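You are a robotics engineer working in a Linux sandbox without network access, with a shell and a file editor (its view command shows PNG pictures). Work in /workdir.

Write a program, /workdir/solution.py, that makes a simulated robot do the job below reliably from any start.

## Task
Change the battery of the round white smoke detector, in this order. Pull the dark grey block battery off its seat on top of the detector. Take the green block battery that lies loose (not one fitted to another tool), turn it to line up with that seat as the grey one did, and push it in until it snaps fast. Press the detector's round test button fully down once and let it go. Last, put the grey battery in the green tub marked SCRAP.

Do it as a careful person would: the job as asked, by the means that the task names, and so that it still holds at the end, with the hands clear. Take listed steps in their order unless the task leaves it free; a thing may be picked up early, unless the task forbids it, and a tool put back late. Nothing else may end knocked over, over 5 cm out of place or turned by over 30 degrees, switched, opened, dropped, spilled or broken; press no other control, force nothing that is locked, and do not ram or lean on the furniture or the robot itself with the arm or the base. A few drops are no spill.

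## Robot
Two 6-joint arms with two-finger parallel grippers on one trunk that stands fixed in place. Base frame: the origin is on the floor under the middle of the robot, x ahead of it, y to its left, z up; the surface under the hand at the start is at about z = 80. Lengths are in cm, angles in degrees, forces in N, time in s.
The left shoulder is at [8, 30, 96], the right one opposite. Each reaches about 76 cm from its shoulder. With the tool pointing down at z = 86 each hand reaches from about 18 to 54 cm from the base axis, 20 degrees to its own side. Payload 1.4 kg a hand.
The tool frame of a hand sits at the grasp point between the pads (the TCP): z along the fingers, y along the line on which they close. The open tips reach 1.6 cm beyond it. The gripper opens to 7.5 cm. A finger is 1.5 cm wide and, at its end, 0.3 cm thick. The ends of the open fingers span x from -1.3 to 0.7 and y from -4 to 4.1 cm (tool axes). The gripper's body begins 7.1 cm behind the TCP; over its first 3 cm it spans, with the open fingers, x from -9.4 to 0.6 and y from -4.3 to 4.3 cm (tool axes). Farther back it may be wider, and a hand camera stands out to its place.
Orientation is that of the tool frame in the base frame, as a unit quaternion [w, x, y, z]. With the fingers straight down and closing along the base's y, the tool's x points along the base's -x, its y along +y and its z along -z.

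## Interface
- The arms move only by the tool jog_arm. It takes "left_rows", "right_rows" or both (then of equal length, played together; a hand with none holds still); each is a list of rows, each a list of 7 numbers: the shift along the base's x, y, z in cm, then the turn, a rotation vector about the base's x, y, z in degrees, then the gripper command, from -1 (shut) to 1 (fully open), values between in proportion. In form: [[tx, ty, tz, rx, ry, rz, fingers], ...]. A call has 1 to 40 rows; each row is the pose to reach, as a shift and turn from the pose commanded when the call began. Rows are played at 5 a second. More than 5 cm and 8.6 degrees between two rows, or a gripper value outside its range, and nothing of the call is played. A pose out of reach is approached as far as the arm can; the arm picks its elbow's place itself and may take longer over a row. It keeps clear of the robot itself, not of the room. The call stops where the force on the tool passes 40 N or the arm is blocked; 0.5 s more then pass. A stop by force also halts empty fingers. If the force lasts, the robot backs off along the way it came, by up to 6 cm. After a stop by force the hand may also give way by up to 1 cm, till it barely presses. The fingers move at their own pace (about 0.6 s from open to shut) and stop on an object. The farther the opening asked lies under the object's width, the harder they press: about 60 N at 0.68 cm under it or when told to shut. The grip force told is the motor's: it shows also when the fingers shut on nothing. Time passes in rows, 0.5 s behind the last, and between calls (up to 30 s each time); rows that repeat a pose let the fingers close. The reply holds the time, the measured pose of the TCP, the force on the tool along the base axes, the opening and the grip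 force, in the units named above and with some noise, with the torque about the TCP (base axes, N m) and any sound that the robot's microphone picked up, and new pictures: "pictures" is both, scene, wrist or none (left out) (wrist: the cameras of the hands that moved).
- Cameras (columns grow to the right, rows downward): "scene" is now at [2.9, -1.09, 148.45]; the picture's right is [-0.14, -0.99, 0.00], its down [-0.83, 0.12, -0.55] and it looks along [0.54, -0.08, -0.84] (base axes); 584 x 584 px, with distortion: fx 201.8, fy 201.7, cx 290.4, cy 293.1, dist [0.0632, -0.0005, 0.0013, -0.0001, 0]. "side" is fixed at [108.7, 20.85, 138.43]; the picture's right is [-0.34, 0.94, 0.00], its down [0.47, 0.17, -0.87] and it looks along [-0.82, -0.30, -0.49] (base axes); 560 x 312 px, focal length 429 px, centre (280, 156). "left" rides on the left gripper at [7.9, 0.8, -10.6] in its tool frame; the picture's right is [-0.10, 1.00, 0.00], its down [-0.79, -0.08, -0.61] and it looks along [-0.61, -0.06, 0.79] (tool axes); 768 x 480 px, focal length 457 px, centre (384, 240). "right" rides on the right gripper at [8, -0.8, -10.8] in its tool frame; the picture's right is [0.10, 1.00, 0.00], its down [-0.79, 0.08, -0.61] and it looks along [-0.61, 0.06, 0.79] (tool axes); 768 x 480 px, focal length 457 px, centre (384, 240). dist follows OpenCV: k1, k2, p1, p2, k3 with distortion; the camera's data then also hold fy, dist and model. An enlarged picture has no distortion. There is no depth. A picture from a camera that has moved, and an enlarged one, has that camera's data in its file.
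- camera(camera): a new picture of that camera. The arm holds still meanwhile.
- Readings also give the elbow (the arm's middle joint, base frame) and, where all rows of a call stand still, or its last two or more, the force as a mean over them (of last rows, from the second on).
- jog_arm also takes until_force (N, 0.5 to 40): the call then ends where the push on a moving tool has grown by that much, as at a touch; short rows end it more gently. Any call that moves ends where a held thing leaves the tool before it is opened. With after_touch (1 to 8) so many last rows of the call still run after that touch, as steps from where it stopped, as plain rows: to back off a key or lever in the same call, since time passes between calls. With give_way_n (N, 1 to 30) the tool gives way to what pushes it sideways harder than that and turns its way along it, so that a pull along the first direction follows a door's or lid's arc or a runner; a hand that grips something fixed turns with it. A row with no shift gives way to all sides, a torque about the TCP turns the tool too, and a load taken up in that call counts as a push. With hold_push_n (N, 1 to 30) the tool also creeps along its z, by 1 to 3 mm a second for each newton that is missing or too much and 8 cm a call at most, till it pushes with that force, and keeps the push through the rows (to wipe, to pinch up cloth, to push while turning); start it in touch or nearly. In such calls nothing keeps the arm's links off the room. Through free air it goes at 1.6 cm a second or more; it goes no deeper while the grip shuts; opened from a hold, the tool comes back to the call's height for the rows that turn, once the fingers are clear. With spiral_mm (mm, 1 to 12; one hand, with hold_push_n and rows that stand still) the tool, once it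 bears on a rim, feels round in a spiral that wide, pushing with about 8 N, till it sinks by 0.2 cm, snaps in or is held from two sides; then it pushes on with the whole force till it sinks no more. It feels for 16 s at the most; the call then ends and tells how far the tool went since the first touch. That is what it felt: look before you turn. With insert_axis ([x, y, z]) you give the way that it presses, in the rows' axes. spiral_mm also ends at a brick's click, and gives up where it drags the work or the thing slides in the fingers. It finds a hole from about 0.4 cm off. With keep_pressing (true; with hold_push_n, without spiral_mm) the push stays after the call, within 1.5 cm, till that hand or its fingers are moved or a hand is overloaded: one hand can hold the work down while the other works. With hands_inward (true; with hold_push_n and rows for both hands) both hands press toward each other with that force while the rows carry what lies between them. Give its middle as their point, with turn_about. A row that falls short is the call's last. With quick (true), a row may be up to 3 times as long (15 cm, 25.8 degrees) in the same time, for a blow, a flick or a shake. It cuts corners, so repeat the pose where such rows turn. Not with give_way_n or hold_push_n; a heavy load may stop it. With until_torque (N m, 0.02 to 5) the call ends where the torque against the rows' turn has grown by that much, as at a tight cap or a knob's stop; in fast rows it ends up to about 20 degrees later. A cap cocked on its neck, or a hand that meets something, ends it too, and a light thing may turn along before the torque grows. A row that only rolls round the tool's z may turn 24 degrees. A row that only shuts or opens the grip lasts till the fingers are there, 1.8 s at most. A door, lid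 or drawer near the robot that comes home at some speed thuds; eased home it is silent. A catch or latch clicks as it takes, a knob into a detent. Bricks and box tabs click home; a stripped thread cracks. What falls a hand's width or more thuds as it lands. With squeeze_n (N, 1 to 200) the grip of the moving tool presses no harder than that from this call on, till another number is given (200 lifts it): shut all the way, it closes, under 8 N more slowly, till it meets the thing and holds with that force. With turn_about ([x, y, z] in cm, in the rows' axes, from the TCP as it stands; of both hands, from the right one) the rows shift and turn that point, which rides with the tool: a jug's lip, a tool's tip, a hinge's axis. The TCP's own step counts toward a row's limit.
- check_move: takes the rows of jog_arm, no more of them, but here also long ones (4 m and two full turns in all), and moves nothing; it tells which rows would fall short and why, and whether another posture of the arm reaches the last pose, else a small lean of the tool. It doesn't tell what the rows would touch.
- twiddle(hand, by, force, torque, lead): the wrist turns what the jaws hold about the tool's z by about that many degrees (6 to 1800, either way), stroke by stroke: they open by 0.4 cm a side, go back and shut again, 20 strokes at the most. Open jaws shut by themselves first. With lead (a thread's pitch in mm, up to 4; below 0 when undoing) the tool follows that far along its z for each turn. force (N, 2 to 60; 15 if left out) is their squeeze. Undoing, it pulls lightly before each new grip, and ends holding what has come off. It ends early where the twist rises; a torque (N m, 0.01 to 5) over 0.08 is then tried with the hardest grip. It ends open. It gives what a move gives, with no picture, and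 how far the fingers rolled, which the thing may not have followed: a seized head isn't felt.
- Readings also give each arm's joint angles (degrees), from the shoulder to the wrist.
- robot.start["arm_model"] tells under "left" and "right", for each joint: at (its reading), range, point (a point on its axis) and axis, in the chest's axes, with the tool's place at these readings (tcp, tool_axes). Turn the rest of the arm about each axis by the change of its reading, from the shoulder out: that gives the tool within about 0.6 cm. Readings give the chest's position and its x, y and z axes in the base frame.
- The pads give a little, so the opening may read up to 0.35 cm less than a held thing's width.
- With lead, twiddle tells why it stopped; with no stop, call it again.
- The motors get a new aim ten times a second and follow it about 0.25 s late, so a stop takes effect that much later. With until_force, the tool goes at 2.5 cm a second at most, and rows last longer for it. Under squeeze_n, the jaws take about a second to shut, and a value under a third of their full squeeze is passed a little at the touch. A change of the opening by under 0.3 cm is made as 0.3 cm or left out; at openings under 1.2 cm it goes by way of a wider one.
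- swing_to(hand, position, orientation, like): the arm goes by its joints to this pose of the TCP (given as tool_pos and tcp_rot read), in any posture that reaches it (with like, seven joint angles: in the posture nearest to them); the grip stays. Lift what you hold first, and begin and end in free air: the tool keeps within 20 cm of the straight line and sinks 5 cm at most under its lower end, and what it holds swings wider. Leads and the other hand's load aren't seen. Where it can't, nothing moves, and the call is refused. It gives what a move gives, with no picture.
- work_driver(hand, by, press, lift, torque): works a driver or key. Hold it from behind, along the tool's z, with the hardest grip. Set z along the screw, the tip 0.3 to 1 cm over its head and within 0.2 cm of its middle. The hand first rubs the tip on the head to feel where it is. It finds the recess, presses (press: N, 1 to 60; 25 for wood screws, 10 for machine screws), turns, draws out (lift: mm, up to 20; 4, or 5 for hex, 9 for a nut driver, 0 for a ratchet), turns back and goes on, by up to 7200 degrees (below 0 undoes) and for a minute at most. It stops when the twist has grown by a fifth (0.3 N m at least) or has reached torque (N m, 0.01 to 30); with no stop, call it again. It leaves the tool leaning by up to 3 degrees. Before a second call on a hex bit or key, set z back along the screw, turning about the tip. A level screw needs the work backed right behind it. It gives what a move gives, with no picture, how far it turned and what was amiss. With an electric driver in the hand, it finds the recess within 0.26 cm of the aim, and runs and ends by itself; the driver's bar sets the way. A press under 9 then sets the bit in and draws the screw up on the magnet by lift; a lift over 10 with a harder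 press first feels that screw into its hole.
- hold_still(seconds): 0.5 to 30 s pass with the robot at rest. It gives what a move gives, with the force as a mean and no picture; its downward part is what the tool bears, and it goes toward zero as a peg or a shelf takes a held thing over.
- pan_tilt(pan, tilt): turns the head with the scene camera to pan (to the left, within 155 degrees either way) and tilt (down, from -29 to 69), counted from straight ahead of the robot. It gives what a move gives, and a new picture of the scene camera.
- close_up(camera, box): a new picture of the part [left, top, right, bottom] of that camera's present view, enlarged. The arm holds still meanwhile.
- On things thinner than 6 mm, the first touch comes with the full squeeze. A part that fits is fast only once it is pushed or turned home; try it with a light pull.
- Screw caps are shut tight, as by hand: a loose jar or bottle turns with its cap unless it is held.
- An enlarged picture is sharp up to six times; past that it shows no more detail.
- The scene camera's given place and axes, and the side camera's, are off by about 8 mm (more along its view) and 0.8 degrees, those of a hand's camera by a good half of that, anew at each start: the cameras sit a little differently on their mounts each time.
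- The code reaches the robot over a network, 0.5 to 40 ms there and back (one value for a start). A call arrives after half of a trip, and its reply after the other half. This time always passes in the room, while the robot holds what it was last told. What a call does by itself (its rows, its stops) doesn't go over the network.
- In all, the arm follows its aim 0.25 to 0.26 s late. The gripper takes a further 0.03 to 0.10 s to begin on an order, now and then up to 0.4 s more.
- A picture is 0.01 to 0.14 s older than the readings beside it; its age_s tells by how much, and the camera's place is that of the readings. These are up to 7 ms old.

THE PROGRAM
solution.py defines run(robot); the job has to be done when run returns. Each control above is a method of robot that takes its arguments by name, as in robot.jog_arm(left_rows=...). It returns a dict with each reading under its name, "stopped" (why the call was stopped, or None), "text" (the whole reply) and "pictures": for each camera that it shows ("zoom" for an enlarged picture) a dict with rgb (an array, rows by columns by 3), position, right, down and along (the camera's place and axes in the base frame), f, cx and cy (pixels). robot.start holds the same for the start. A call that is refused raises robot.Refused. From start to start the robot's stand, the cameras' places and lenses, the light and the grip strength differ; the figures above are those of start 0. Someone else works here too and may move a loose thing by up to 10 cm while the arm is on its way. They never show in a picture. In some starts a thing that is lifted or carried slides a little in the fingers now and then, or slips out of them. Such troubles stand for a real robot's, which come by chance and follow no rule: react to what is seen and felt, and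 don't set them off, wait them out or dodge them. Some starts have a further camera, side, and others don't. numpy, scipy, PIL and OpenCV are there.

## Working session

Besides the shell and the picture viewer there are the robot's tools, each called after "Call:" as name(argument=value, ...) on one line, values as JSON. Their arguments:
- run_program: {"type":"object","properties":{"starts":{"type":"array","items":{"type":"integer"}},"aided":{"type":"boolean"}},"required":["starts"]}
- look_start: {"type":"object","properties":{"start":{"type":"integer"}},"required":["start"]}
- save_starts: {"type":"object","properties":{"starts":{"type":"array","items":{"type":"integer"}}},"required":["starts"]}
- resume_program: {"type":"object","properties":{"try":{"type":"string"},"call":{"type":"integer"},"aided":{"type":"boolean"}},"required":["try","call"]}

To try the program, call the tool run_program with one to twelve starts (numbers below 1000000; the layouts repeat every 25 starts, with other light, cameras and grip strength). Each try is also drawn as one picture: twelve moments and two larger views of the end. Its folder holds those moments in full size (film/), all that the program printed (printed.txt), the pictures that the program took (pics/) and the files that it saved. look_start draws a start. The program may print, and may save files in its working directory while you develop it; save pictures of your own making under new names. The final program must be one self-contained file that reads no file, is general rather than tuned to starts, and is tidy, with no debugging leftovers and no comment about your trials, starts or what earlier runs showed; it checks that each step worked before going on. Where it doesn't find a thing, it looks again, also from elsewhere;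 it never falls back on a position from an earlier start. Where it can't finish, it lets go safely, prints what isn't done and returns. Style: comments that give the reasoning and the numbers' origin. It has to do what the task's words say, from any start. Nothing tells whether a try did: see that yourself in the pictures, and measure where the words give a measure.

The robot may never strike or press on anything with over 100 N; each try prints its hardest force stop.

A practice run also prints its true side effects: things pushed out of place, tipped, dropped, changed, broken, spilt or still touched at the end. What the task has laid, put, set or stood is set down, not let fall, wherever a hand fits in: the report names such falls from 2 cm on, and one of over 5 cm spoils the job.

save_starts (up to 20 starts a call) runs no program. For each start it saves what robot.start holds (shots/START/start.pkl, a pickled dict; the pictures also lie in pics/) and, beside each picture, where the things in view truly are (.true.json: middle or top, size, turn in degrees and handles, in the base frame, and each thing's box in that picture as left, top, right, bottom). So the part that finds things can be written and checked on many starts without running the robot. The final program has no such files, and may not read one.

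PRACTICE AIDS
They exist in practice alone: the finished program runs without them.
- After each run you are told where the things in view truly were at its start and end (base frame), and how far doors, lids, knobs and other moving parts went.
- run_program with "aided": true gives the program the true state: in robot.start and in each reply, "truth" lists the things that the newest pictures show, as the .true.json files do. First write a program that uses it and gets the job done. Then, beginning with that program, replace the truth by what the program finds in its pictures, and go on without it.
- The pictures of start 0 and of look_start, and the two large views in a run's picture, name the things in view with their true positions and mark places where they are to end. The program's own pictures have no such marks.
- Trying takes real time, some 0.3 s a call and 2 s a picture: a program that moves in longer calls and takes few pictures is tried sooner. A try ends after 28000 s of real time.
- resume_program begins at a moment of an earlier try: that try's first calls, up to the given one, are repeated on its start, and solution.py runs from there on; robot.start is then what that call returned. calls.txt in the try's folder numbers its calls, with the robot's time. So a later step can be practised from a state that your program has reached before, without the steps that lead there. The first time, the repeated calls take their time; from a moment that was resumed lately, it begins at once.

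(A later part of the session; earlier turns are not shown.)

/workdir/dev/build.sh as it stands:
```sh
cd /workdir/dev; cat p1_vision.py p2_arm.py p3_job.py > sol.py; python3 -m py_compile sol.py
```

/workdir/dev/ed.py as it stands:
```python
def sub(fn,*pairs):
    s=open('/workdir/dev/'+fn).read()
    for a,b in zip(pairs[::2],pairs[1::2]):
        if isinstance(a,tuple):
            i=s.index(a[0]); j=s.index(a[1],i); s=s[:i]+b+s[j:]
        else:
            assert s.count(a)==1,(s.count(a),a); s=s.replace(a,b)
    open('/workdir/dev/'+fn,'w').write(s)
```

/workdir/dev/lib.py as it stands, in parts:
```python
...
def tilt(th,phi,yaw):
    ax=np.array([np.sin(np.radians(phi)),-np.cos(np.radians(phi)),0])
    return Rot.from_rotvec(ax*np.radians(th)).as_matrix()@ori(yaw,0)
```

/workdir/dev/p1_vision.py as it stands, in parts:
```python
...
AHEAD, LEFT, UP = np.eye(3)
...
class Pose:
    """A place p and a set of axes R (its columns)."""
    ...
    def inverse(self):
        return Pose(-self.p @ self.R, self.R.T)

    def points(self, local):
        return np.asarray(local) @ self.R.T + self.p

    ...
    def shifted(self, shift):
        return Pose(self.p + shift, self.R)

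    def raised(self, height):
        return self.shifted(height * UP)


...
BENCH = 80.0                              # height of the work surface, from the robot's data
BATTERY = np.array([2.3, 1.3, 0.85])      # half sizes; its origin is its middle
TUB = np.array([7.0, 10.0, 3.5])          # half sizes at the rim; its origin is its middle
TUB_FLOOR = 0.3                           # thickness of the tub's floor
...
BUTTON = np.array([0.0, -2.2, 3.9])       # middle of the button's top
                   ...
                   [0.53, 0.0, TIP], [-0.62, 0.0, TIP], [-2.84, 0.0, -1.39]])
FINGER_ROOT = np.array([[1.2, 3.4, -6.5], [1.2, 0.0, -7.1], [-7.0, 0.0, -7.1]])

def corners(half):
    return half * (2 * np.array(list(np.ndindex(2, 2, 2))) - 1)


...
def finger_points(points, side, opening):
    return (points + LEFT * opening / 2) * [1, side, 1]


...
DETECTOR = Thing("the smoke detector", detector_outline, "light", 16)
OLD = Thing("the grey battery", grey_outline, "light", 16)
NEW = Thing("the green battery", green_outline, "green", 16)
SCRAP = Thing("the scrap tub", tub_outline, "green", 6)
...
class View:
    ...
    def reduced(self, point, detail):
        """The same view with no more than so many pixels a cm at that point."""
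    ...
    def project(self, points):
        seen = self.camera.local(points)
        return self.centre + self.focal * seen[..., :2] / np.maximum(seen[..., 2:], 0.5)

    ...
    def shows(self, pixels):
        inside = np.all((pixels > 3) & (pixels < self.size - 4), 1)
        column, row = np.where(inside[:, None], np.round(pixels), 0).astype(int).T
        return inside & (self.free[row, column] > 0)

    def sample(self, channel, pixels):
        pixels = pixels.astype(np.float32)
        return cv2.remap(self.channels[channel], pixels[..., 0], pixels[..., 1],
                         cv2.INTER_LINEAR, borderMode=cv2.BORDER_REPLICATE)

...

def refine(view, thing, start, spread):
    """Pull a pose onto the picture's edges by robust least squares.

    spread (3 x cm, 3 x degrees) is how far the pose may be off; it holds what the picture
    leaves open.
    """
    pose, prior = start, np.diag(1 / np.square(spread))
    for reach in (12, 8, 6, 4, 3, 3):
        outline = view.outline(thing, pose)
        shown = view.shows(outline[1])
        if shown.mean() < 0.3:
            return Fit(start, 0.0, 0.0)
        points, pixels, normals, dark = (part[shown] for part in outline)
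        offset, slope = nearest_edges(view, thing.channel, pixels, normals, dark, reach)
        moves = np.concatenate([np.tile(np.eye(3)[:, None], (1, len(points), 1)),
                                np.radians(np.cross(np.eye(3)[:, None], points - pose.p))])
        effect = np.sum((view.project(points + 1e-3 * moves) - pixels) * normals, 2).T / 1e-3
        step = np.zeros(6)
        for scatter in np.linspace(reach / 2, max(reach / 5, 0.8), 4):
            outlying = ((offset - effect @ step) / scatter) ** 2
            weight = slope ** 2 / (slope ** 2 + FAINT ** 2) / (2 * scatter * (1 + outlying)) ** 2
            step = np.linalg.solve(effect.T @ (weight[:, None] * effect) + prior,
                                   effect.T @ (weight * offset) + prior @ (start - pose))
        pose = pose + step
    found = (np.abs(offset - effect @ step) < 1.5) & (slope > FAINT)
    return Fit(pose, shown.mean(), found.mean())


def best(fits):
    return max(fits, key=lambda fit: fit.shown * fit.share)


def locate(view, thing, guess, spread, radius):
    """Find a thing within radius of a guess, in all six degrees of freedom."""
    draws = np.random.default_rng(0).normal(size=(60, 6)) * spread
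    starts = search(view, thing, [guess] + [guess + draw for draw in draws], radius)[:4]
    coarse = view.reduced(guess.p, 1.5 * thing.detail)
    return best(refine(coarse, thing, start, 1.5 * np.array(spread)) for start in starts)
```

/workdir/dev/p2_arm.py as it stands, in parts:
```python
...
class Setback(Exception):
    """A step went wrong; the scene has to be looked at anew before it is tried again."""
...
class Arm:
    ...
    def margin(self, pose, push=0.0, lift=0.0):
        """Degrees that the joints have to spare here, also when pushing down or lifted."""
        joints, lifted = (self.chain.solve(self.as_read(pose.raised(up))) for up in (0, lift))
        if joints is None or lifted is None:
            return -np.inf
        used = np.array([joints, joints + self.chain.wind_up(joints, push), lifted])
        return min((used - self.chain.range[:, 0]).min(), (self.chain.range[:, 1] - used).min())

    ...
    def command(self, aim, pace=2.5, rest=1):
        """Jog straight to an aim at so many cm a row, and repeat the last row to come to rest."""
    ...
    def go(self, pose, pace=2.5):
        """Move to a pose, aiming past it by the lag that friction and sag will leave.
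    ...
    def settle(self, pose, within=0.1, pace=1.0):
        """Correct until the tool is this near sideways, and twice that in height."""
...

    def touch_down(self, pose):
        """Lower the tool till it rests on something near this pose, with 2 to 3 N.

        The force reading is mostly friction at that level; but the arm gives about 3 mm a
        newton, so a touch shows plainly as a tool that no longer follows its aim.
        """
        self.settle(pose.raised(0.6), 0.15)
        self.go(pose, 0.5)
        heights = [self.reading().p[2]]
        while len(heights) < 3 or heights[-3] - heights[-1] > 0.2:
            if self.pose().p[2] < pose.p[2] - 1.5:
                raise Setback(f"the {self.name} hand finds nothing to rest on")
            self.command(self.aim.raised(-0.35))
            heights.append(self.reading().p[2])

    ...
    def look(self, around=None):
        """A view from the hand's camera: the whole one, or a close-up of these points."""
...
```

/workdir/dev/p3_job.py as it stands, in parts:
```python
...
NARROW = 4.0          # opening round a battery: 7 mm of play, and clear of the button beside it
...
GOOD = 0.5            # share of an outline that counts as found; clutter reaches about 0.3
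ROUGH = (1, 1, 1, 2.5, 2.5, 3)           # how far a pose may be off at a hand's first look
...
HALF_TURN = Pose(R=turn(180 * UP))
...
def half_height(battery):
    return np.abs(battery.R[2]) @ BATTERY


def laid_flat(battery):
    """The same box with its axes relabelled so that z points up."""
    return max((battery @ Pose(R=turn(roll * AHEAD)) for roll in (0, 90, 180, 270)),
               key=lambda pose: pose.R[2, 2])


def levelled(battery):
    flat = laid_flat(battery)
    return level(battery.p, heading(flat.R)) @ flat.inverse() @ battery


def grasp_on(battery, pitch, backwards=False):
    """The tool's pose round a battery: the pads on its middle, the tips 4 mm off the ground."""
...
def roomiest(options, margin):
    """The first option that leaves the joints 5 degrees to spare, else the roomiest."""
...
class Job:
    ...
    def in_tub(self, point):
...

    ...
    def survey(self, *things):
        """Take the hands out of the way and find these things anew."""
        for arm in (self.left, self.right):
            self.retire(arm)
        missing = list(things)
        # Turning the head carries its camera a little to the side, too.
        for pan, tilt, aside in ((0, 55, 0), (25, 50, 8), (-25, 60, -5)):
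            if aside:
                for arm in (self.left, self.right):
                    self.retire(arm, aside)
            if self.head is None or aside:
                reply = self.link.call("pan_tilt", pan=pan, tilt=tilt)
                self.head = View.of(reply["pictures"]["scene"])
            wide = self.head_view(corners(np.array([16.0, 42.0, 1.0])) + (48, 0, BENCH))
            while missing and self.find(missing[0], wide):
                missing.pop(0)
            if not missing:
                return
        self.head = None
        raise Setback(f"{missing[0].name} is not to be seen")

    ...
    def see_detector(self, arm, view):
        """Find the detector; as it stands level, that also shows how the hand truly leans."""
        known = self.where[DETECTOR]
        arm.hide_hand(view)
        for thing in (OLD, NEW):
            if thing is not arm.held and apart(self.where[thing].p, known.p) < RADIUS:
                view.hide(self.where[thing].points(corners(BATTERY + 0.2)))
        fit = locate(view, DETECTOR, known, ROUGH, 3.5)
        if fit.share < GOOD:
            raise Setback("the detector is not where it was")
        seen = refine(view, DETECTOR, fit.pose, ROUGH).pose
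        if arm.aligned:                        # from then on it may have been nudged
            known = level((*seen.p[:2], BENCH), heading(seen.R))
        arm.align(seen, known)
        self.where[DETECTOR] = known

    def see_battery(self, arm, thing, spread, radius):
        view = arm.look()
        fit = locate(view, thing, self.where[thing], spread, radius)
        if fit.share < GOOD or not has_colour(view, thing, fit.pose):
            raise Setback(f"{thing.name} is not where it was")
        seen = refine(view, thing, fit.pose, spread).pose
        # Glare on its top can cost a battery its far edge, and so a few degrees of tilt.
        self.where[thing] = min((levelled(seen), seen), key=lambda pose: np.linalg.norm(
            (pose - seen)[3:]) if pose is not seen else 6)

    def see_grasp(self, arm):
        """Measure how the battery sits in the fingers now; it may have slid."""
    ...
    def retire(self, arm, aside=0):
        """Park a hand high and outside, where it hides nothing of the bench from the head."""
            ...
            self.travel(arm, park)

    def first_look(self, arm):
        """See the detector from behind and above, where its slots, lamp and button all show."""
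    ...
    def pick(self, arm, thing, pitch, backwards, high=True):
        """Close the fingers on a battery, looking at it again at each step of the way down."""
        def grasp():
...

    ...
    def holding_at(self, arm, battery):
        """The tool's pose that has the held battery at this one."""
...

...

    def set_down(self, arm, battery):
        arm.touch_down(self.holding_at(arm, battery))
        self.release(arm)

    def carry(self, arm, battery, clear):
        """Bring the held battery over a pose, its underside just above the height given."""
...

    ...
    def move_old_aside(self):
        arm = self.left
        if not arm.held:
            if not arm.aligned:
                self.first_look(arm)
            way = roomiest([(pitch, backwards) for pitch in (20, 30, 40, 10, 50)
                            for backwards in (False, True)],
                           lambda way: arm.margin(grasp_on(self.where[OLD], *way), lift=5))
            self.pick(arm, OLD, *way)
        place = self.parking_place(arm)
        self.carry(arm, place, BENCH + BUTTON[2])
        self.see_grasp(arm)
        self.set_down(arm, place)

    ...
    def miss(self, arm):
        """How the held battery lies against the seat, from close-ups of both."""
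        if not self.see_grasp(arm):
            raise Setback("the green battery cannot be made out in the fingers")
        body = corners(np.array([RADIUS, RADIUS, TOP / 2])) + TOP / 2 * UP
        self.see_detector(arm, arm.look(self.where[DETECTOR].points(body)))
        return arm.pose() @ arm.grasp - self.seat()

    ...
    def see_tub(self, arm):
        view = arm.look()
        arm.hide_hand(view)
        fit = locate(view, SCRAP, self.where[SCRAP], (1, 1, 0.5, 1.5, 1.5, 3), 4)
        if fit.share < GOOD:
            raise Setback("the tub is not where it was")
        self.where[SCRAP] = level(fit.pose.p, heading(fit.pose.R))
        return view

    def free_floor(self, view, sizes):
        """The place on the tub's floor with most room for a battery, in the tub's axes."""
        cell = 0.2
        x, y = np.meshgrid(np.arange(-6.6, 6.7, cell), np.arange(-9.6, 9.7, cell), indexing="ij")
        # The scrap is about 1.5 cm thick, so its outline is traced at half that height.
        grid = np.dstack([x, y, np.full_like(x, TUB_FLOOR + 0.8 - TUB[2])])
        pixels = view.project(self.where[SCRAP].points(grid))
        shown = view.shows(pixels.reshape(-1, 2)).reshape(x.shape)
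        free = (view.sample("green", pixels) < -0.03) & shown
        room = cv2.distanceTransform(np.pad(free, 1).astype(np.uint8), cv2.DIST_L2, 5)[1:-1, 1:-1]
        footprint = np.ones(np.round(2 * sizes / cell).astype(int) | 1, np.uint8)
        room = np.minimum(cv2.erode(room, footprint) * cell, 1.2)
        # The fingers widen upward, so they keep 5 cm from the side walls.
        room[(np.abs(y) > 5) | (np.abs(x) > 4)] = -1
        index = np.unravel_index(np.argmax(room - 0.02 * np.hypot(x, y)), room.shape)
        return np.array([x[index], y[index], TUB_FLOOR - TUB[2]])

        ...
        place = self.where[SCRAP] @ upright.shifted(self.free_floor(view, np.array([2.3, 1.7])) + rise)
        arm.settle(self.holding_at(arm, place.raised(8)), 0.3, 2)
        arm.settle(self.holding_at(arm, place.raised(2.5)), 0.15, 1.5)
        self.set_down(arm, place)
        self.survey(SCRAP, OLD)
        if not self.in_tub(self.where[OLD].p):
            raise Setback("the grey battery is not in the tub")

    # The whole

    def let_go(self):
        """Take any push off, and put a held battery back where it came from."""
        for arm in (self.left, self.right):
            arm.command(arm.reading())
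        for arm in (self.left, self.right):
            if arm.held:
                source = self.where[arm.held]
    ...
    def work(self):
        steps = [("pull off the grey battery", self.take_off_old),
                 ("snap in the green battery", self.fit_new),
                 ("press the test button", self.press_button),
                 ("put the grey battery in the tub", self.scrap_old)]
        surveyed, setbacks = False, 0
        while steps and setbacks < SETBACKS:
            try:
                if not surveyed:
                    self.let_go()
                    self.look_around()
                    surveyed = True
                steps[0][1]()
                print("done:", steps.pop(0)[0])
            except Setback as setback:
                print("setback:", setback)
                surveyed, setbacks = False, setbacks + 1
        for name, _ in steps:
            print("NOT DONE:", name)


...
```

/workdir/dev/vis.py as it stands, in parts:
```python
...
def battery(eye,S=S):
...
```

View /workdir/view/m.png

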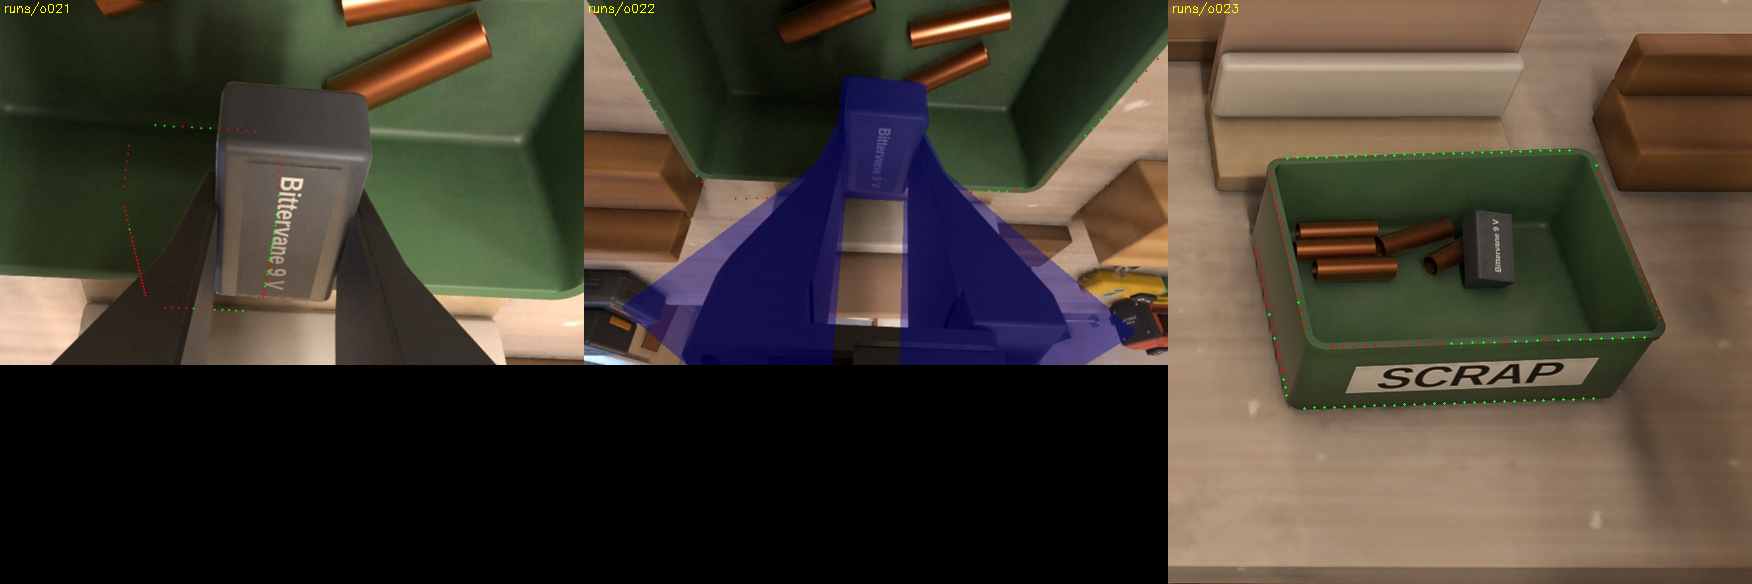

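```bash
cd /workdir/dev
python3 - <<'E'
from ed import sub
sub('p1_vision.py',
'[[1.2, 3.4, -6.5], [1.2, 0.0, -7.1], [-7.0, 0.0, -7.1]]','[[1.0, 2.4, -5.7], [1.1, 0.0, -7.1], [-7.0, 0.0, -7.1]]',
('def refine(','    for reach in'),'''def refine(view, thing, start, spread, expected=None):
    """Pull a pose onto the picture's edges by robust least squares.

    spread (3 x cm, 3 x degrees) is how far the pose may be from the expected one (or else from
    the start); it holds what the picture leaves open.
    """
    pose, expected, prior = start, expected or start, np.diag(1 / np.square(spread))
''',
'prior @ (start - pose)','prior @ (expected - pose)',
'shown.mean() < 0.3','shown.mean() < 0.25',
'    return best(refine(coarse, thing, start, 1.5 * np.array(spread)) for start in starts)','''    fit = best(refine(coarse, thing, start, spread, guess) for start in starts)
    return fit._replace(pose=refine(view.reduced(guess.p, 8 * thing.detail), thing, fit.pose, spread, guess).pose)''')
sub('p2_arm.py',
'def touch_down(self, pose):','def touch_down(self, pose, doubt=0.0):',
'''        self.settle(pose.raised(0.6), 0.15)
        self.go(pose, 0.5)
''','''        self.settle(pose.raised(doubt + 0.7), 0.15)
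        self.go(pose.raised(doubt), 0.5)
''',
'self.command(self.aim.raised(-0.35))','self.command(self.aim.raised(-0.35), rest=0)')
sub('p3_job.py',
'seen = refine(view, DETECTOR, fit.pose, ROUGH).pose','seen = fit.pose',
('        seen = refine(view, thing, fit.pose, spread).pose','    # Moves'),'''        # Glare on its top can cost a battery its far edge, and so a few degrees of tilt.
        lying = levelled(fit.pose)
        self.where[thing] = lying if np.linalg.norm((lying - fit.pose)[3:]) < 6 else fit.pose

''',
'''        if not self.see_grasp(arm):
            raise Setback("the green battery cannot be made out in the fingers")
''','''        held = arm.pose() @ arm.grasp          # it may have slid in the fingers
        fit = locate(arm.look(held.points(corners(BATTERY + 0.9))), NEW, held,
                     (0.4, 0.3, 0.4, 2, 6, 2), 1.2)
        if fit.share < GOOD:
            raise Setback("the green battery cannot be made out in the fingers")
        arm.grasp = arm.pose().inverse() @ fit.pose
''',
'''        self.carry(arm, place, BENCH + BUTTON[2])
        self.see_grasp(arm)
''','''        self.carry(arm, place, BENCH + BUTTON[2])
''',
'''    def set_down(self, arm, battery):
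        arm.touch_down(self.holding_at(arm, battery))''','''    def set_down(self, arm, battery, doubt=0.0):
        arm.touch_down(self.holding_at(arm, battery), doubt)''',
'(1, 1, 0.5, 1.5, 1.5, 3), 4)','(1.5, 1.5, 0.3, 0.3, 0.3, 3), 4)',
('    def free_floor','    # The whole'),'''    def free_floor(self, view, arm, battery):
        """How to shift a battery from the tub's middle to where the floor has most room."""
        cell, inside = 0.2, TUB[:2] - 0.7
        x, y = np.meshgrid(*(np.arange(-half, half, cell) for half in inside), indexing="ij")
        # The scrap is about 1.5 cm thick, so its outline is traced at half that height.
        grid = np.dstack([x, y, np.full_like(x, TUB_FLOOR + 0.8 - TUB[2])])
        pixels = view.project(self.where[SCRAP].points(grid))
        free = view.shows(pixels.reshape(-1, 2)).reshape(x.shape) & (view.sample("green", pixels) < 0)
        footprint = np.round(2 * (BATTERY[1::-1] + (0.6, 0.3)) / cell).astype(int) | 1
        room = cv2.blur(free.astype(np.float32), tuple(footprint), borderType=cv2.BORDER_CONSTANT)
        # The fingers widen and slant upward; at the rim's height they keep 1 cm from the walls.
        tool = battery @ arm.grasp.inverse()
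        fingers = np.concatenate([finger_points(FINGER_AT_RIM, side, NARROW) for side in (-1, 1)])
        body = np.r_[tool.points(fingers), battery.points(corners(BATTERY))][:, :2]
        shifts = np.dstack([x, y])
        room[np.any(np.abs(shifts[:, :, None] + body) > inside - 0.6, (2, 3))] = -1
        index = np.unravel_index(np.argmax(room - 0.005 * np.hypot(x, y)), room.shape)
        return np.r_[shifts[index], 0]

    def scrap_old(self):
        arm = self.right
        if self.in_tub(self.where[OLD].p):
            return
        self.retire(self.left)
        if not arm.aligned:
            self.first_look(arm)
        pitch, backwards = roomiest(
            [(pitch, backwards) for pitch in (22, 15, 28, 35) for backwards in (False, True)],
            lambda way: arm.margin(grasp_on(self.where[OLD], *way), lift=5))
        self.pick(arm, OLD, pitch, backwards)
        # In the tub's axes: on the middle of its floor, pointing away from the robot.
        lying = (laid_flat(self.where[OLD]) @ (HALF_TURN if backwards else Pose())).inverse()
        lying = lying @ self.where[OLD]
        lying = lying.raised(TUB_FLOOR - TUB[2] + half_height(lying))
        self.carry(arm, self.where[SCRAP] @ lying.shifted(AHEAD), BENCH + 2 * TUB[2] + 0.7)
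        view = self.see_tub(arm)
        place = self.where[SCRAP] @ lying.shifted(self.free_floor(view, arm, lying))
        over = self.holding_at(arm, place.raised(8.5))
        arm.settle(over, 0.3, 2)
        self.set_down(arm, place, doubt=1.5)
        arm.go(over.shifted((-2, 0, 1.5)))
        self.see_tub(arm)
        if not self.in_tub(self.where[OLD].p):
            raise Setback("the grey battery is not in the tub")

''',
'''        for name, _ in steps:
''','''        for arm in (self.left, self.right):
            self.retire(arm)
        for name, _ in steps:
''')
sub('p1_vision.py','FINGER_ROOT =','FINGER_AT_RIM = np.array([[0.9, 1.7, -4.3], [-4.4, 0.0, -3.5]])   # 6 cm over the leaning tips\nFINGER_ROOT =')
E
sh build.sh; cat > t2.py <<'E'
import sol as S, dbg, glob
from sol import *
from lib import load
np.set_printoptions(precision=2,suppress=True,linewidth=200)
fn=sorted(glob.glob('../runs/020_start1/pics/*_right.png'))[-1]; print(fn)
print(open('../runs/020_start1/log.txt').read().split('align right')[-1][:40], [l for l in open('../runs/020_start1/log.txt') if 'mount right' in l][-1])
E
python3 t2.py; cat > ../solution.py <<'E'
import sys; sys.path.insert(0,'/workdir/dev')
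from wrap import run, S
S.SETBACKS=3
E
```

```text
../runs/020_start1/pics/123_right.png
 [-0.61 -1.68 -0.73] [-2.   2.4 -0.8]
[1 [95 t120]   mount right 1.00 [ 1.08 -0.05 -0.71] [ 0.2  1.  -0.4]
```

Call:
run_program(starts=[0,2,3,5], aided=true)

```text
start 0: the program ran to its end; ended at 101 s after 78 calls; force stops 0; side effects: none; picture: runs/021_start0/film.png
truly, at the start (base frame, cm): smoke detector middle [50.0, 10.0, 81.5], turned 0.0 degrees; smoke detector test button middle [50.0, 7.8, 83.4], slid to -0.0 (shut 0.0, open 0.4); grey block battery middle [50.0, 12.0, 83.9], turned 0.0 degrees; green offcut tub middle [52.0, -18.0, 83.5], turned -90.0 degrees; green block battery middle [50.0, 23.0, 80.8], turned 0.0 degrees; pipe offcut middle [49.2, -21.0, 81.1], turned -81.0 degrees; pipe offcut middle [52.2, -20.9, 81.1], turned -63.0 degrees; pipe offcut middle [49.2, -14.0, 81.1], turned -90.0 degrees; pipe offcut middle [52.2, -13.9, 81.1], turned -72.0 degrees; pipe offcut middle [55.2, -13.9, 81.1], turned -54.0 degrees; oak moulding middle [67.0, -39.0, 84.0], turned -90.0 degrees; fixing batten middle [68.0, 37.0, 82.2], turned -90.0 degrees; skirting sample middle [67.5, -16.0, 85.9], turned -90.0 degrees; stud offcut middle [68.0, 12.0, 83.1], turned -90.0 degrees; claw hammer middle [80.8, 31.3, 81.6], turned -90.0 degrees; dowel joint block middle [81.0, -20.0, 82.0], turned -90.0 degrees
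truly, at the end (base frame, cm): smoke detector middle [50.2, 10.4, 81.5], turned -2.0 degrees; smoke detector test button middle [50.1, 8.2, 83.4], slid to -0.0 (shut 0.0, open 0.4); grey block battery middle [50.3, 12.4, 83.9], turned -2.0 degrees; green offcut tub middle [52.0, -18.0, 83.5], turned -90.0 degrees; pipe offcut middle [49.2, -21.0, 81.1], turned -81.0 degrees; green block battery middle [50.0, 23.0, 80.8], turned 0.0 degrees; pipe offcut middle [52.2, -20.9, 81.1], turned -63.0 degrees; pipe offcut middle [49.2, -14.0, 81.1], turned -90.0 degrees; pipe offcut middle [52.2, -13.9, 81.1], turned -72.0 degrees; oak moulding middle [67.0, -39.0, 84.0], turned -90.0 degrees; middle screw head middle [68.0, 37.0, 86.6], turned to -0.0 degrees (shut 0.0, open 360.0); pipe offcut middle [55.2, -13.9, 81.1], turned -54.0 degrees; middle screw middle [68.0, 37.0, 85.3], slid to -0.0 (shut 0.0, open 2.2); left screw head middle [68.0, 47.0, 86.6], turned to -0.0 degrees (shut 0.0, open 360.0); left screw middle [68.0, 47.0, 85.3], slid to -0.0 (shut 0.0, open 2.2); fixing batten middle [68.0, 37.0, 82.2], turned -90.0 degrees
truly, parts that move: smoke detector test button slides from 0 (shut) to 4 (open) mm: -0 at the start, -0 to -0 on the way, -0 at the end; glue gun switch turns from -8 (shut) to 8 (open) degrees: -8 at the start, -8 to -8 on the way, -8 at the end; middle screw head turns from 0 (shut) to 360 (open) degrees: -0 at the start, -0 to -0 on the way, -0 at the end; left screw head turns from 0 (shut) to 360 (open) degrees: -0 at the start, -0 to -0 on the way, -0 at the end; sunk screw head turns from 0 (shut) to 360 (open) degrees: -0 at the start, -0 to -0 on the way, -0 at the end; middle screw slides from 0 (shut) to 22 (open) mm: -0 at the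 start, -0 to -0 on the way, -0 at the end; left screw slides from 0 (shut) to 22 (open) mm: -0 at the start, -0 to -0 on the way, -0 at the end; proud nail slides from 0 (shut) to 16 (open) mm: 0 at the start, 0 to 0 on the way, 0 at the end
setback: the right arm stopped: stopped in row 15 (right hand): the arm was blocked; the commanded pose is now the measured one
setback: the right arm stopped: stopped in row 15 (right hand): the arm was blocked; the commanded pose is now the measured one
setback: the right arm stopped: stopped in row 16 (right hand): the arm was blocked; the commanded pose is now the measured one
NOT DONE: pull off the grey battery
NOT DONE: snap in the green battery
NOT DONE: press the test button
NOT DONE: put the grey battery in the tub

start 2: the program ran to its end; ended at 148 s after 124 calls; force stops 0; side effects: none; picture: runs/021_start2/film.png
truly, at the start (base frame, cm): smoke detector middle [45.0, 5.0, 81.5], turned 0.0 degrees; smoke detector test button middle [45.0, 2.8, 83.4], slid to -0.0 (shut 0.0, open 0.4); grey block battery middle [45.0, 7.0, 83.9], turned 0.0 degrees; green offcut tub middle [47.0, -23.0, 83.5], turned -90.0 degrees; green block battery middle [45.0, 18.0, 80.8], turned 0.0 degrees; pipe offcut middle [44.2, -26.0, 81.1], turned -81.0 degrees; pipe offcut middle [47.2, -25.9, 81.1], turned -63.0 degrees; pipe offcut middle [44.2, -19.0, 81.1], turned -90.0 degrees; pipe offcut middle [47.2, -18.9, 81.1], turned -72.0 degrees; pipe offcut middle [50.2, -18.9, 81.1], turned -54.0 degrees; fixing batten middle [63.0, 32.0, 82.2], turned -90.0 degrees; sunk screw head middle [63.0, 22.0, 84.4], turned to -0.0 degrees (shut 0.0, open 360.0); stud offcut middle [63.0, 7.0, 83.1], turned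 -90.0 degrees; skirting sample middle [62.5, -21.0, 85.9], turned -90.0 degrees; oak moulding middle [62.0, -44.0, 84.0], turned -90.0 degrees; claw hammer middle [75.8, 26.3, 81.6], turned -90.0 degrees
truly, at the end (base frame, cm): smoke detector middle [44.2, 5.7, 81.5], turned -2.0 degrees; smoke detector test button middle [44.1, 3.5, 83.4], slid to -0.0 (shut 0.0, open 0.4); grey block battery middle [50.2, -23.7, 81.2], turned -1.0 degrees; green offcut tub middle [47.0, -23.0, 83.5], turned -90.0 degrees; pipe offcut middle [44.2, -26.0, 81.1], turned -81.0 degrees; pipe offcut middle [47.2, -25.9, 81.1], turned -63.0 degrees; pipe offcut middle [44.2, -19.0, 81.1], turned -90.0 degrees; pipe offcut middle [47.2, -18.9, 81.1], turned -72.0 degrees; pipe offcut middle [50.2, -18.9, 81.1], turned -54.0 degrees; oak moulding middle [62.0, -44.0, 84.0], turned -90.0 degrees; fixing batten middle [63.0, 32.0, 82.2], turned -90.0 degrees; sunk screw head middle [63.0, 22.0, 84.4], turned to -0.0 degrees (shut 0.0, open 360.0); green block battery middle [44.2, 7.7, 83.9], turned -3.0 degrees; skirting sample middle [62.5, -21.0, 85.9], turned -90.0 degrees; glue gun trigger middle [69.1, -60.4, 88.5], slid to -0.0 (shut 0.0, open 1.2); glue gun switch middle [70.0, -62.0, 94.9], turned to -8.0 degrees (shut -8.0, open 8.0)
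truly, parts that move: smoke detector test button slides from 0 (shut) to 4 (open) mm: -0 at the start, -0 to 4 on the way, -0 at the end; sunk screw head turns from 0 (shut) to 360 (open) degrees: -0 at the start, -0 to -0 on the way, -0 at the end; glue gun trigger slides from 0 (shut) to 12 (open) mm: -0 at the start, -0 to -0 on the way, -0 at the end; glue gun switch turns from -8 (shut) to 8 (open) degrees: -8 at the start, -8 to -8 on the way, -8 at the end; left screw head turns from 0 (shut) to 360 (open) degrees: -0 at the start, -0 to -0 on the way, -0 at the end; middle screw head turns from 0 (shut) to 360 (open) degrees: -0 at the start, -0 to -0 on the way, -0 at the end; middle screw slides from 0 (shut) to 22 (open) mm: -0 at the start, -0 to -0 on the way, -0 at the end; proud nail slides from 0 (shut) to 16 (open) mm: 0 at the start, 0 to 0 on the way, 0 at the end
done: pull off the grey battery
done: snap in the green battery
done: press the test button
done: put the grey battery in the tub

start 3: the program ran to its end; ended at 94 s after 76 calls; force stops 0; side effects: none; picture: runs/021_start3/film.png
truly, at the start (base frame, cm): smoke detector middle [50.0, 5.0, 81.5], turned 0.0 degrees; smoke detector test button middle [50.0, 2.8, 83.4], slid to -0.0 (shut 0.0, open 0.4); grey block battery middle [50.0, 7.0, 83.9], turned 0.0 degrees; green offcut tub middle [52.0, -23.0, 83.5], turned -90.0 degrees; pipe offcut middle [49.2, -26.0, 81.1], turned -81.0 degrees; pipe offcut middle [52.2, -25.9, 81.1], turned -63.0 degrees; pipe offcut middle [49.2, -19.0, 81.1], turned -90.0 degrees; green block battery middle [50.0, 18.0, 80.8], turned 0.0 degrees; pipe offcut middle [52.2, -18.9, 81.1], turned -72.0 degrees; pipe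 offcut middle [55.2, -18.9, 81.1], turned -54.0 degrees; fixing batten middle [68.0, 32.0, 82.2], turned -90.0 degrees; skirting sample middle [67.5, -21.0, 85.9], turned -90.0 degrees; oak moulding middle [67.0, -44.0, 84.0], turned -90.0 degrees; stud offcut middle [68.0, 7.0, 83.1], turned -90.0 degrees; claw hammer middle [80.8, 26.3, 81.6], turned -90.0 degrees; fluted dowel middle [81.0, -25.0, 85.2], slid to 0.0 (shut 0.0, open 2.5)
truly, at the end (base frame, cm): smoke detector middle [50.1, 5.1, 81.5], turned -1.0 degrees; smoke detector test button middle [50.1, 2.9, 83.4], slid to -0.0 (shut 0.0, open 0.4); grey block battery middle [50.1, 7.1, 83.9], turned -1.0 degrees; green offcut tub middle [52.0, -23.0, 83.5], turned -90.0 degrees; pipe offcut middle [49.2, -26.0, 81.1], turned -81.0 degrees; pipe offcut middle [52.2, -25.9, 81.1], turned -63.0 degrees; pipe offcut middle [49.2, -19.0, 81.1], turned -90.0 degrees; green block battery middle [50.0, 18.0, 80.8], turned 0.0 degrees; pipe offcut middle [52.2, -18.9, 81.1], turned -72.0 degrees; pipe offcut middle [55.2, -18.9, 81.1], turned -54.0 degrees; middle screw head middle [68.0, 32.0, 86.6], turned to -0.0 degrees (shut 0.0, open 360.0); oak moulding middle [67.0, -44.0, 84.0], turned -90.0 degrees; middle screw middle [68.0, 32.0, 85.3], slid to -0.0 (shut 0.0, open 2.2); fixing batten middle [68.0, 32.0, 82.2], turned -90.0 degrees; sunk screw head middle [68.0, 22.0, 84.4], turned to -0.0 degrees (shut 0.0, open 360.0); skirting sample middle [67.5, -21.0, 85.9], turned -90.0 degrees
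truly, parts that move: smoke detector test button slides from 0 (shut) to 4 (open) mm: -0 at the start, -0 to -0 on the way, -0 at the end; fluted dowel slides from 0 (shut) to 25 (open) mm: 0 at the start, 0 to 0 on the way, 0 at the end; left screw head turns from 0 (shut) to 360 (open) degrees: -0 at the start, -0 to -0 on the way, -0 at the end; middle screw head turns from 0 (shut) to 360 (open) degrees: -0 at the start, -0 to -0 on the way, -0 at the end; sunk screw head turns from 0 (shut) to 360 (open) degrees: -0 at the start, -0 to -0 on the way, -0 at the end; middle screw slides from 0 (shut) to 22 (open) mm: -0 at the start, -0 to -0 on the way, -0 at the end; proud nail slides from 0 (shut) to 16 (open) mm: 0 at the start, 0 to 0 on the way, 0 at the end; left screw slides from 0 (shut) to 22 (open) mm: -0 at the start, -0 to -0 on the way, -0 at the end
setback: the right arm stopped: stopped in row 14 (right hand): the arm was blocked; the commanded pose is now the measured one
setback: the right arm stopped: stopped in row 14 (right hand): the arm was blocked; the commanded pose is now the measured one
setback: the right arm stopped: stopped in row 14 (right hand): the arm was blocked; the commanded pose is now the measured one
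NOT DONE: pull off the grey battery
NOT DONE: snap in the green battery
NOT DONE: press the test button
NOT DONE: put the grey battery in the tub

start 5: the program ran to its end; ended at 145 s after 119 calls; force stops 0; side effects: none; picture: runs/021_start5/film.png
truly, at the start (base frame, cm): smoke detector middle [50.0, 0.0, 81.5], turned 0.0 degrees; smoke detector test button middle [50.0, -2.2, 83.4], slid to -0.0 (shut 0.0, open 0.4); grey block battery middle [50.0, 2.0, 83.9], turned 0.0 degrees; green offcut tub middle [52.0, -28.0, 83.5], turned -90.0 degrees; pipe offcut middle [49.2, -31.0, 81.1], turned -81.0 degrees; pipe offcut middle [49.2, -24.0, 81.1], turned -90.0 degrees; pipe offcut middle [52.2, -30.9, 81.1], turned -63.0 degrees; pipe offcut middle [52.2, -23.9, 81.1], turned -72.0 degrees; pipe offcut middle [55.2, -23.9, 81.1], turned -54.0 degrees; green block battery middle [50.0, 13.0, 80.8], turned 0.0 degrees; fixing batten middle [68.0, 27.0, 82.2], turned -90.0 degrees; skirting sample middle [67.5, -26.0, 85.9], turned -90.0 degrees; oak moulding middle [67.0, -49.0, 84.0], turned -90.0 degrees; stud offcut middle [68.0, 2.0, 83.1], turned -90.0 degrees; fluted dowel middle [81.0, -30.0, 85.2], slid to 0.0 (shut 0.0, open 2.5); claw hammer middle [80.8, 21.3, 81.6], turned -90.0 degrees
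truly, at the end (base frame, cm): smoke detector middle [49.3, 0.5, 81.5], turned -2.0 degrees; smoke detector test button middle [49.2, -1.7, 83.4], slid to -0.0 (shut 0.0, open 0.4); grey block battery middle [55.3, -28.3, 81.2], turned -1.0 degrees; green offcut tub middle [52.0, -28.0, 83.5], turned -90.0 degrees; pipe offcut middle [49.2, -31.0, 81.2], turned -81.0 degrees; pipe offcut middle [52.2, -30.9, 81.2], turned -63.0 degrees; pipe offcut middle [49.2, -24.0, 81.2], turned -90.0 degrees; pipe offcut middle [52.2, -23.9, 81.2], turned -72.0 degrees; pipe offcut middle [55.1, -23.5, 81.1], turned -52.0 degrees; oak moulding middle [67.0, -49.0, 84.0], turned -90.0 degrees; fixing batten middle [68.0, 27.0, 82.2], turned -90.0 degrees; skirting sample middle [67.5, -26.0, 85.9], turned -90.0 degrees; green block battery middle [49.3, 2.5, 83.9], turned -2.0 degrees; sunk screw head middle [68.0, 17.0, 84.4], turned to -0.0 degrees (shut 0.0, open 360.0)
truly, parts that move: smoke detector test button slides from 0 (shut) to 4 (open) mm: -0 at the start, -0 to 4 on the way, -0 at the end; fluted dowel slides from 0 (shut) to 25 (open) mm: 0 at the start, 0 to 0 on the way, 0 at the end; left screw head turns from 0 (shut) to 360 (open) degrees: -0 at the start, -0 to -0 on the way, -0 at the end; middle screw head turns from 0 (shut) to 360 (open) degrees: -0 at the start, -0 to -0 on the way, -0 at the end; sunk screw head turns from 0 (shut) to 360 (open) degrees: -0 at the start, -0 to -0 on the way, -0 at the end; middle screw slides from 0 (shut) to 22 (open) mm: -0 at the start, -0 to -0 on the way, -0 at the end; proud nail slides from 0 (shut) to 16 (open) mm: 0 at the start, 0 to 0 on the way, 0 at the end; left screw slides from 0 (shut) to 22 (open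) mm: -0 at the start, -0 to -0 on the way, -0 at the end
done: pull off the grey battery
done: snap in the green battery
done: press the test button
done: put the grey battery in the tub
```

```bash
cd /workdir; for d in runs/021_*; do echo == $d; grep -e MISS -e heard -e STOP -e '>>' -e 'locate scrap' -e END $d/log.txt | cut -c1-170; done
```

```text
== runs/021_start0
[26 t33] STOPPED stopped in row 15 (right hand): the arm was blocked; the commanded pose is now the measured one
[26 t33] >> setback: the right arm stopped: stopped in row 15 (right hand): the arm was blocked; the commanded pose is now the measured one
[51 t64] STOPPED stopped in row 15 (right hand): the arm was blocked; the commanded pose is now the measured one
[51 t64] >> setback: the right arm stopped: stopped in row 15 (right hand): the arm was blocked; the commanded pose is now the measured one
[76 t95] STOPPED stopped in row 16 (right hand): the arm was blocked; the commanded pose is now the measured one
[76 t95] >> setback: the right arm stopped: stopped in row 16 (right hand): the arm was blocked; the commanded pose is now the measured one
[78 t101] >> NOT DONE: pull off the grey battery
[78 t101] >> NOT DONE: snap in the green battery
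[78 t101] >> NOT DONE: press the test button
[78 t101] >> NOT DONE: put the grey battery in the tub
[78 t101] END real 258 {'jog_arm': 197, 'njog_arm': 56, 'pan_tilt': 4, 'npan_tilt': 1, 'close_up': 36, 'nclose_up': 15, 'camera': 12, 'ncamera': 6}
== runs/021_start2
[41 t45] heard: pop
[55 t67] >> done: pull off the grey battery
[68 t80]   MISS [-0.05  0.01  1.25  0.05 -0.28 -0.41]
[74 t85]   MISS [-0.09 -0.06  0.54  0.11  0.03  0.27]
[80 t90]   MISS [ 0.06  0.03  0.22  0.07  0.09 -1.18]
[81 t94] heard: snap
[85 t100] >> done: snap in the green battery
[94 t110] heard: click
[95 t112] >> done: press the test button
[107 t129]   locate scrap tub 1.00/0.36 [ 45.06 -22.86  83.85] [-0.  -0.1 -1.5] d [-0.1 -0.3  0.3 -0.  -0.1  0.4] | true [47.0, -23.0, 83.5] y-90.0 t0 o024
[123 t145]   locate scrap tub 1.00/0.40 [ 44.92 -22.77  83.8 ] [-0.1  0.   0.2] d [-0.1  0.1 -0.  -0.1  0.   1.7] | true [47.0, -23.0, 83.5] y-90.0 t0 o025
[123 t145] >> done: put the grey battery in the tub
[124 t148] END real 425 {'jog_arm': 358, 'njog_arm': 97, 'pan_tilt': 4, 'npan_tilt': 1, 'close_up': 34, 'nclose_up': 15, 'camera': 19, 'ncamera': 11}
== runs/021_start3
[26 t32] STOPPED stopped in row 14 (right hand): the arm was blocked; the commanded pose is now the measured one
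[26 t32] >> setback: the right arm stopped: stopped in row 14 (right hand): the arm was blocked; the commanded pose is now the measured one
[49 t60] STOPPED stopped in row 14 (right hand): the arm was blocked; the commanded pose is now the measured one
[49 t60] >> setback: the right arm stopped: stopped in row 14 (right hand): the arm was blocked; the commanded pose is now the measured one
[74 t89] STOPPED stopped in row 14 (right hand): the arm was blocked; the commanded pose is now the measured one
[74 t89] >> setback: the right arm stopped: stopped in row 14 (right hand): the arm was blocked; the commanded pose is now the measured one
[76 t94] >> NOT DONE: pull off the grey battery
[76 t94] >> NOT DONE: snap in the green battery
[76 t94] >> NOT DONE: press the test button
[76 t94] >> NOT DONE: put the grey battery in the tub
[76 t94] END real 246 {'jog_arm': 188, 'njog_arm': 54, 'pan_tilt': 4, 'npan_tilt': 1, 'close_up': 34, 'nclose_up': 15, 'camera': 12, 'ncamera': 6}
== runs/021_start5
[34 t41] heard: pop
[50 t64] >> done: pull off the grey battery
[62 t76]   MISS [-0.01 -0.02  1.52 -0.55 -1.61 -1.02]
[65 t78]   MISS [-0.1  -0.12  0.59  0.04  0.41  0.07]
[72 t83]   MISS [ 0.09  0.02  0.11 -0.15  0.04 -0.66]
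[73 t87] heard: snap
[77 t94] >> done: snap in the green battery
[86 t104] heard: click
[87 t106] >> done: press the test button
[98 t122]   locate scrap tub 1.00/0.40 [ 50.38 -27.26  83.68] [ 0.1 -0.2 -0.5] d [ 0.4 -0.6  0.2  0.1 -0.2  0.3] | true [52.0, -28.0, 83.5] y-90.0 t0 o020
[118 t142]   locate scrap tub 1.00/0.42 [ 50.39 -27.16  83.74] [ 0.1 -0.1 -0.4] d [ 0.   0.1  0.1  0.1 -0.1  0. ] | true [52.0, -28.0, 83.5] y-90.0 t0 o021
[118 t142] >> done: put the grey battery in the tub
[119 t145] END real 415 {'jog_arm': 357, 'njog_arm': 96, 'pan_tilt': 4, 'npan_tilt': 1, 'close_up': 24, 'nclose_up': 11, 'camera': 20, 'ncamera': 11}
```

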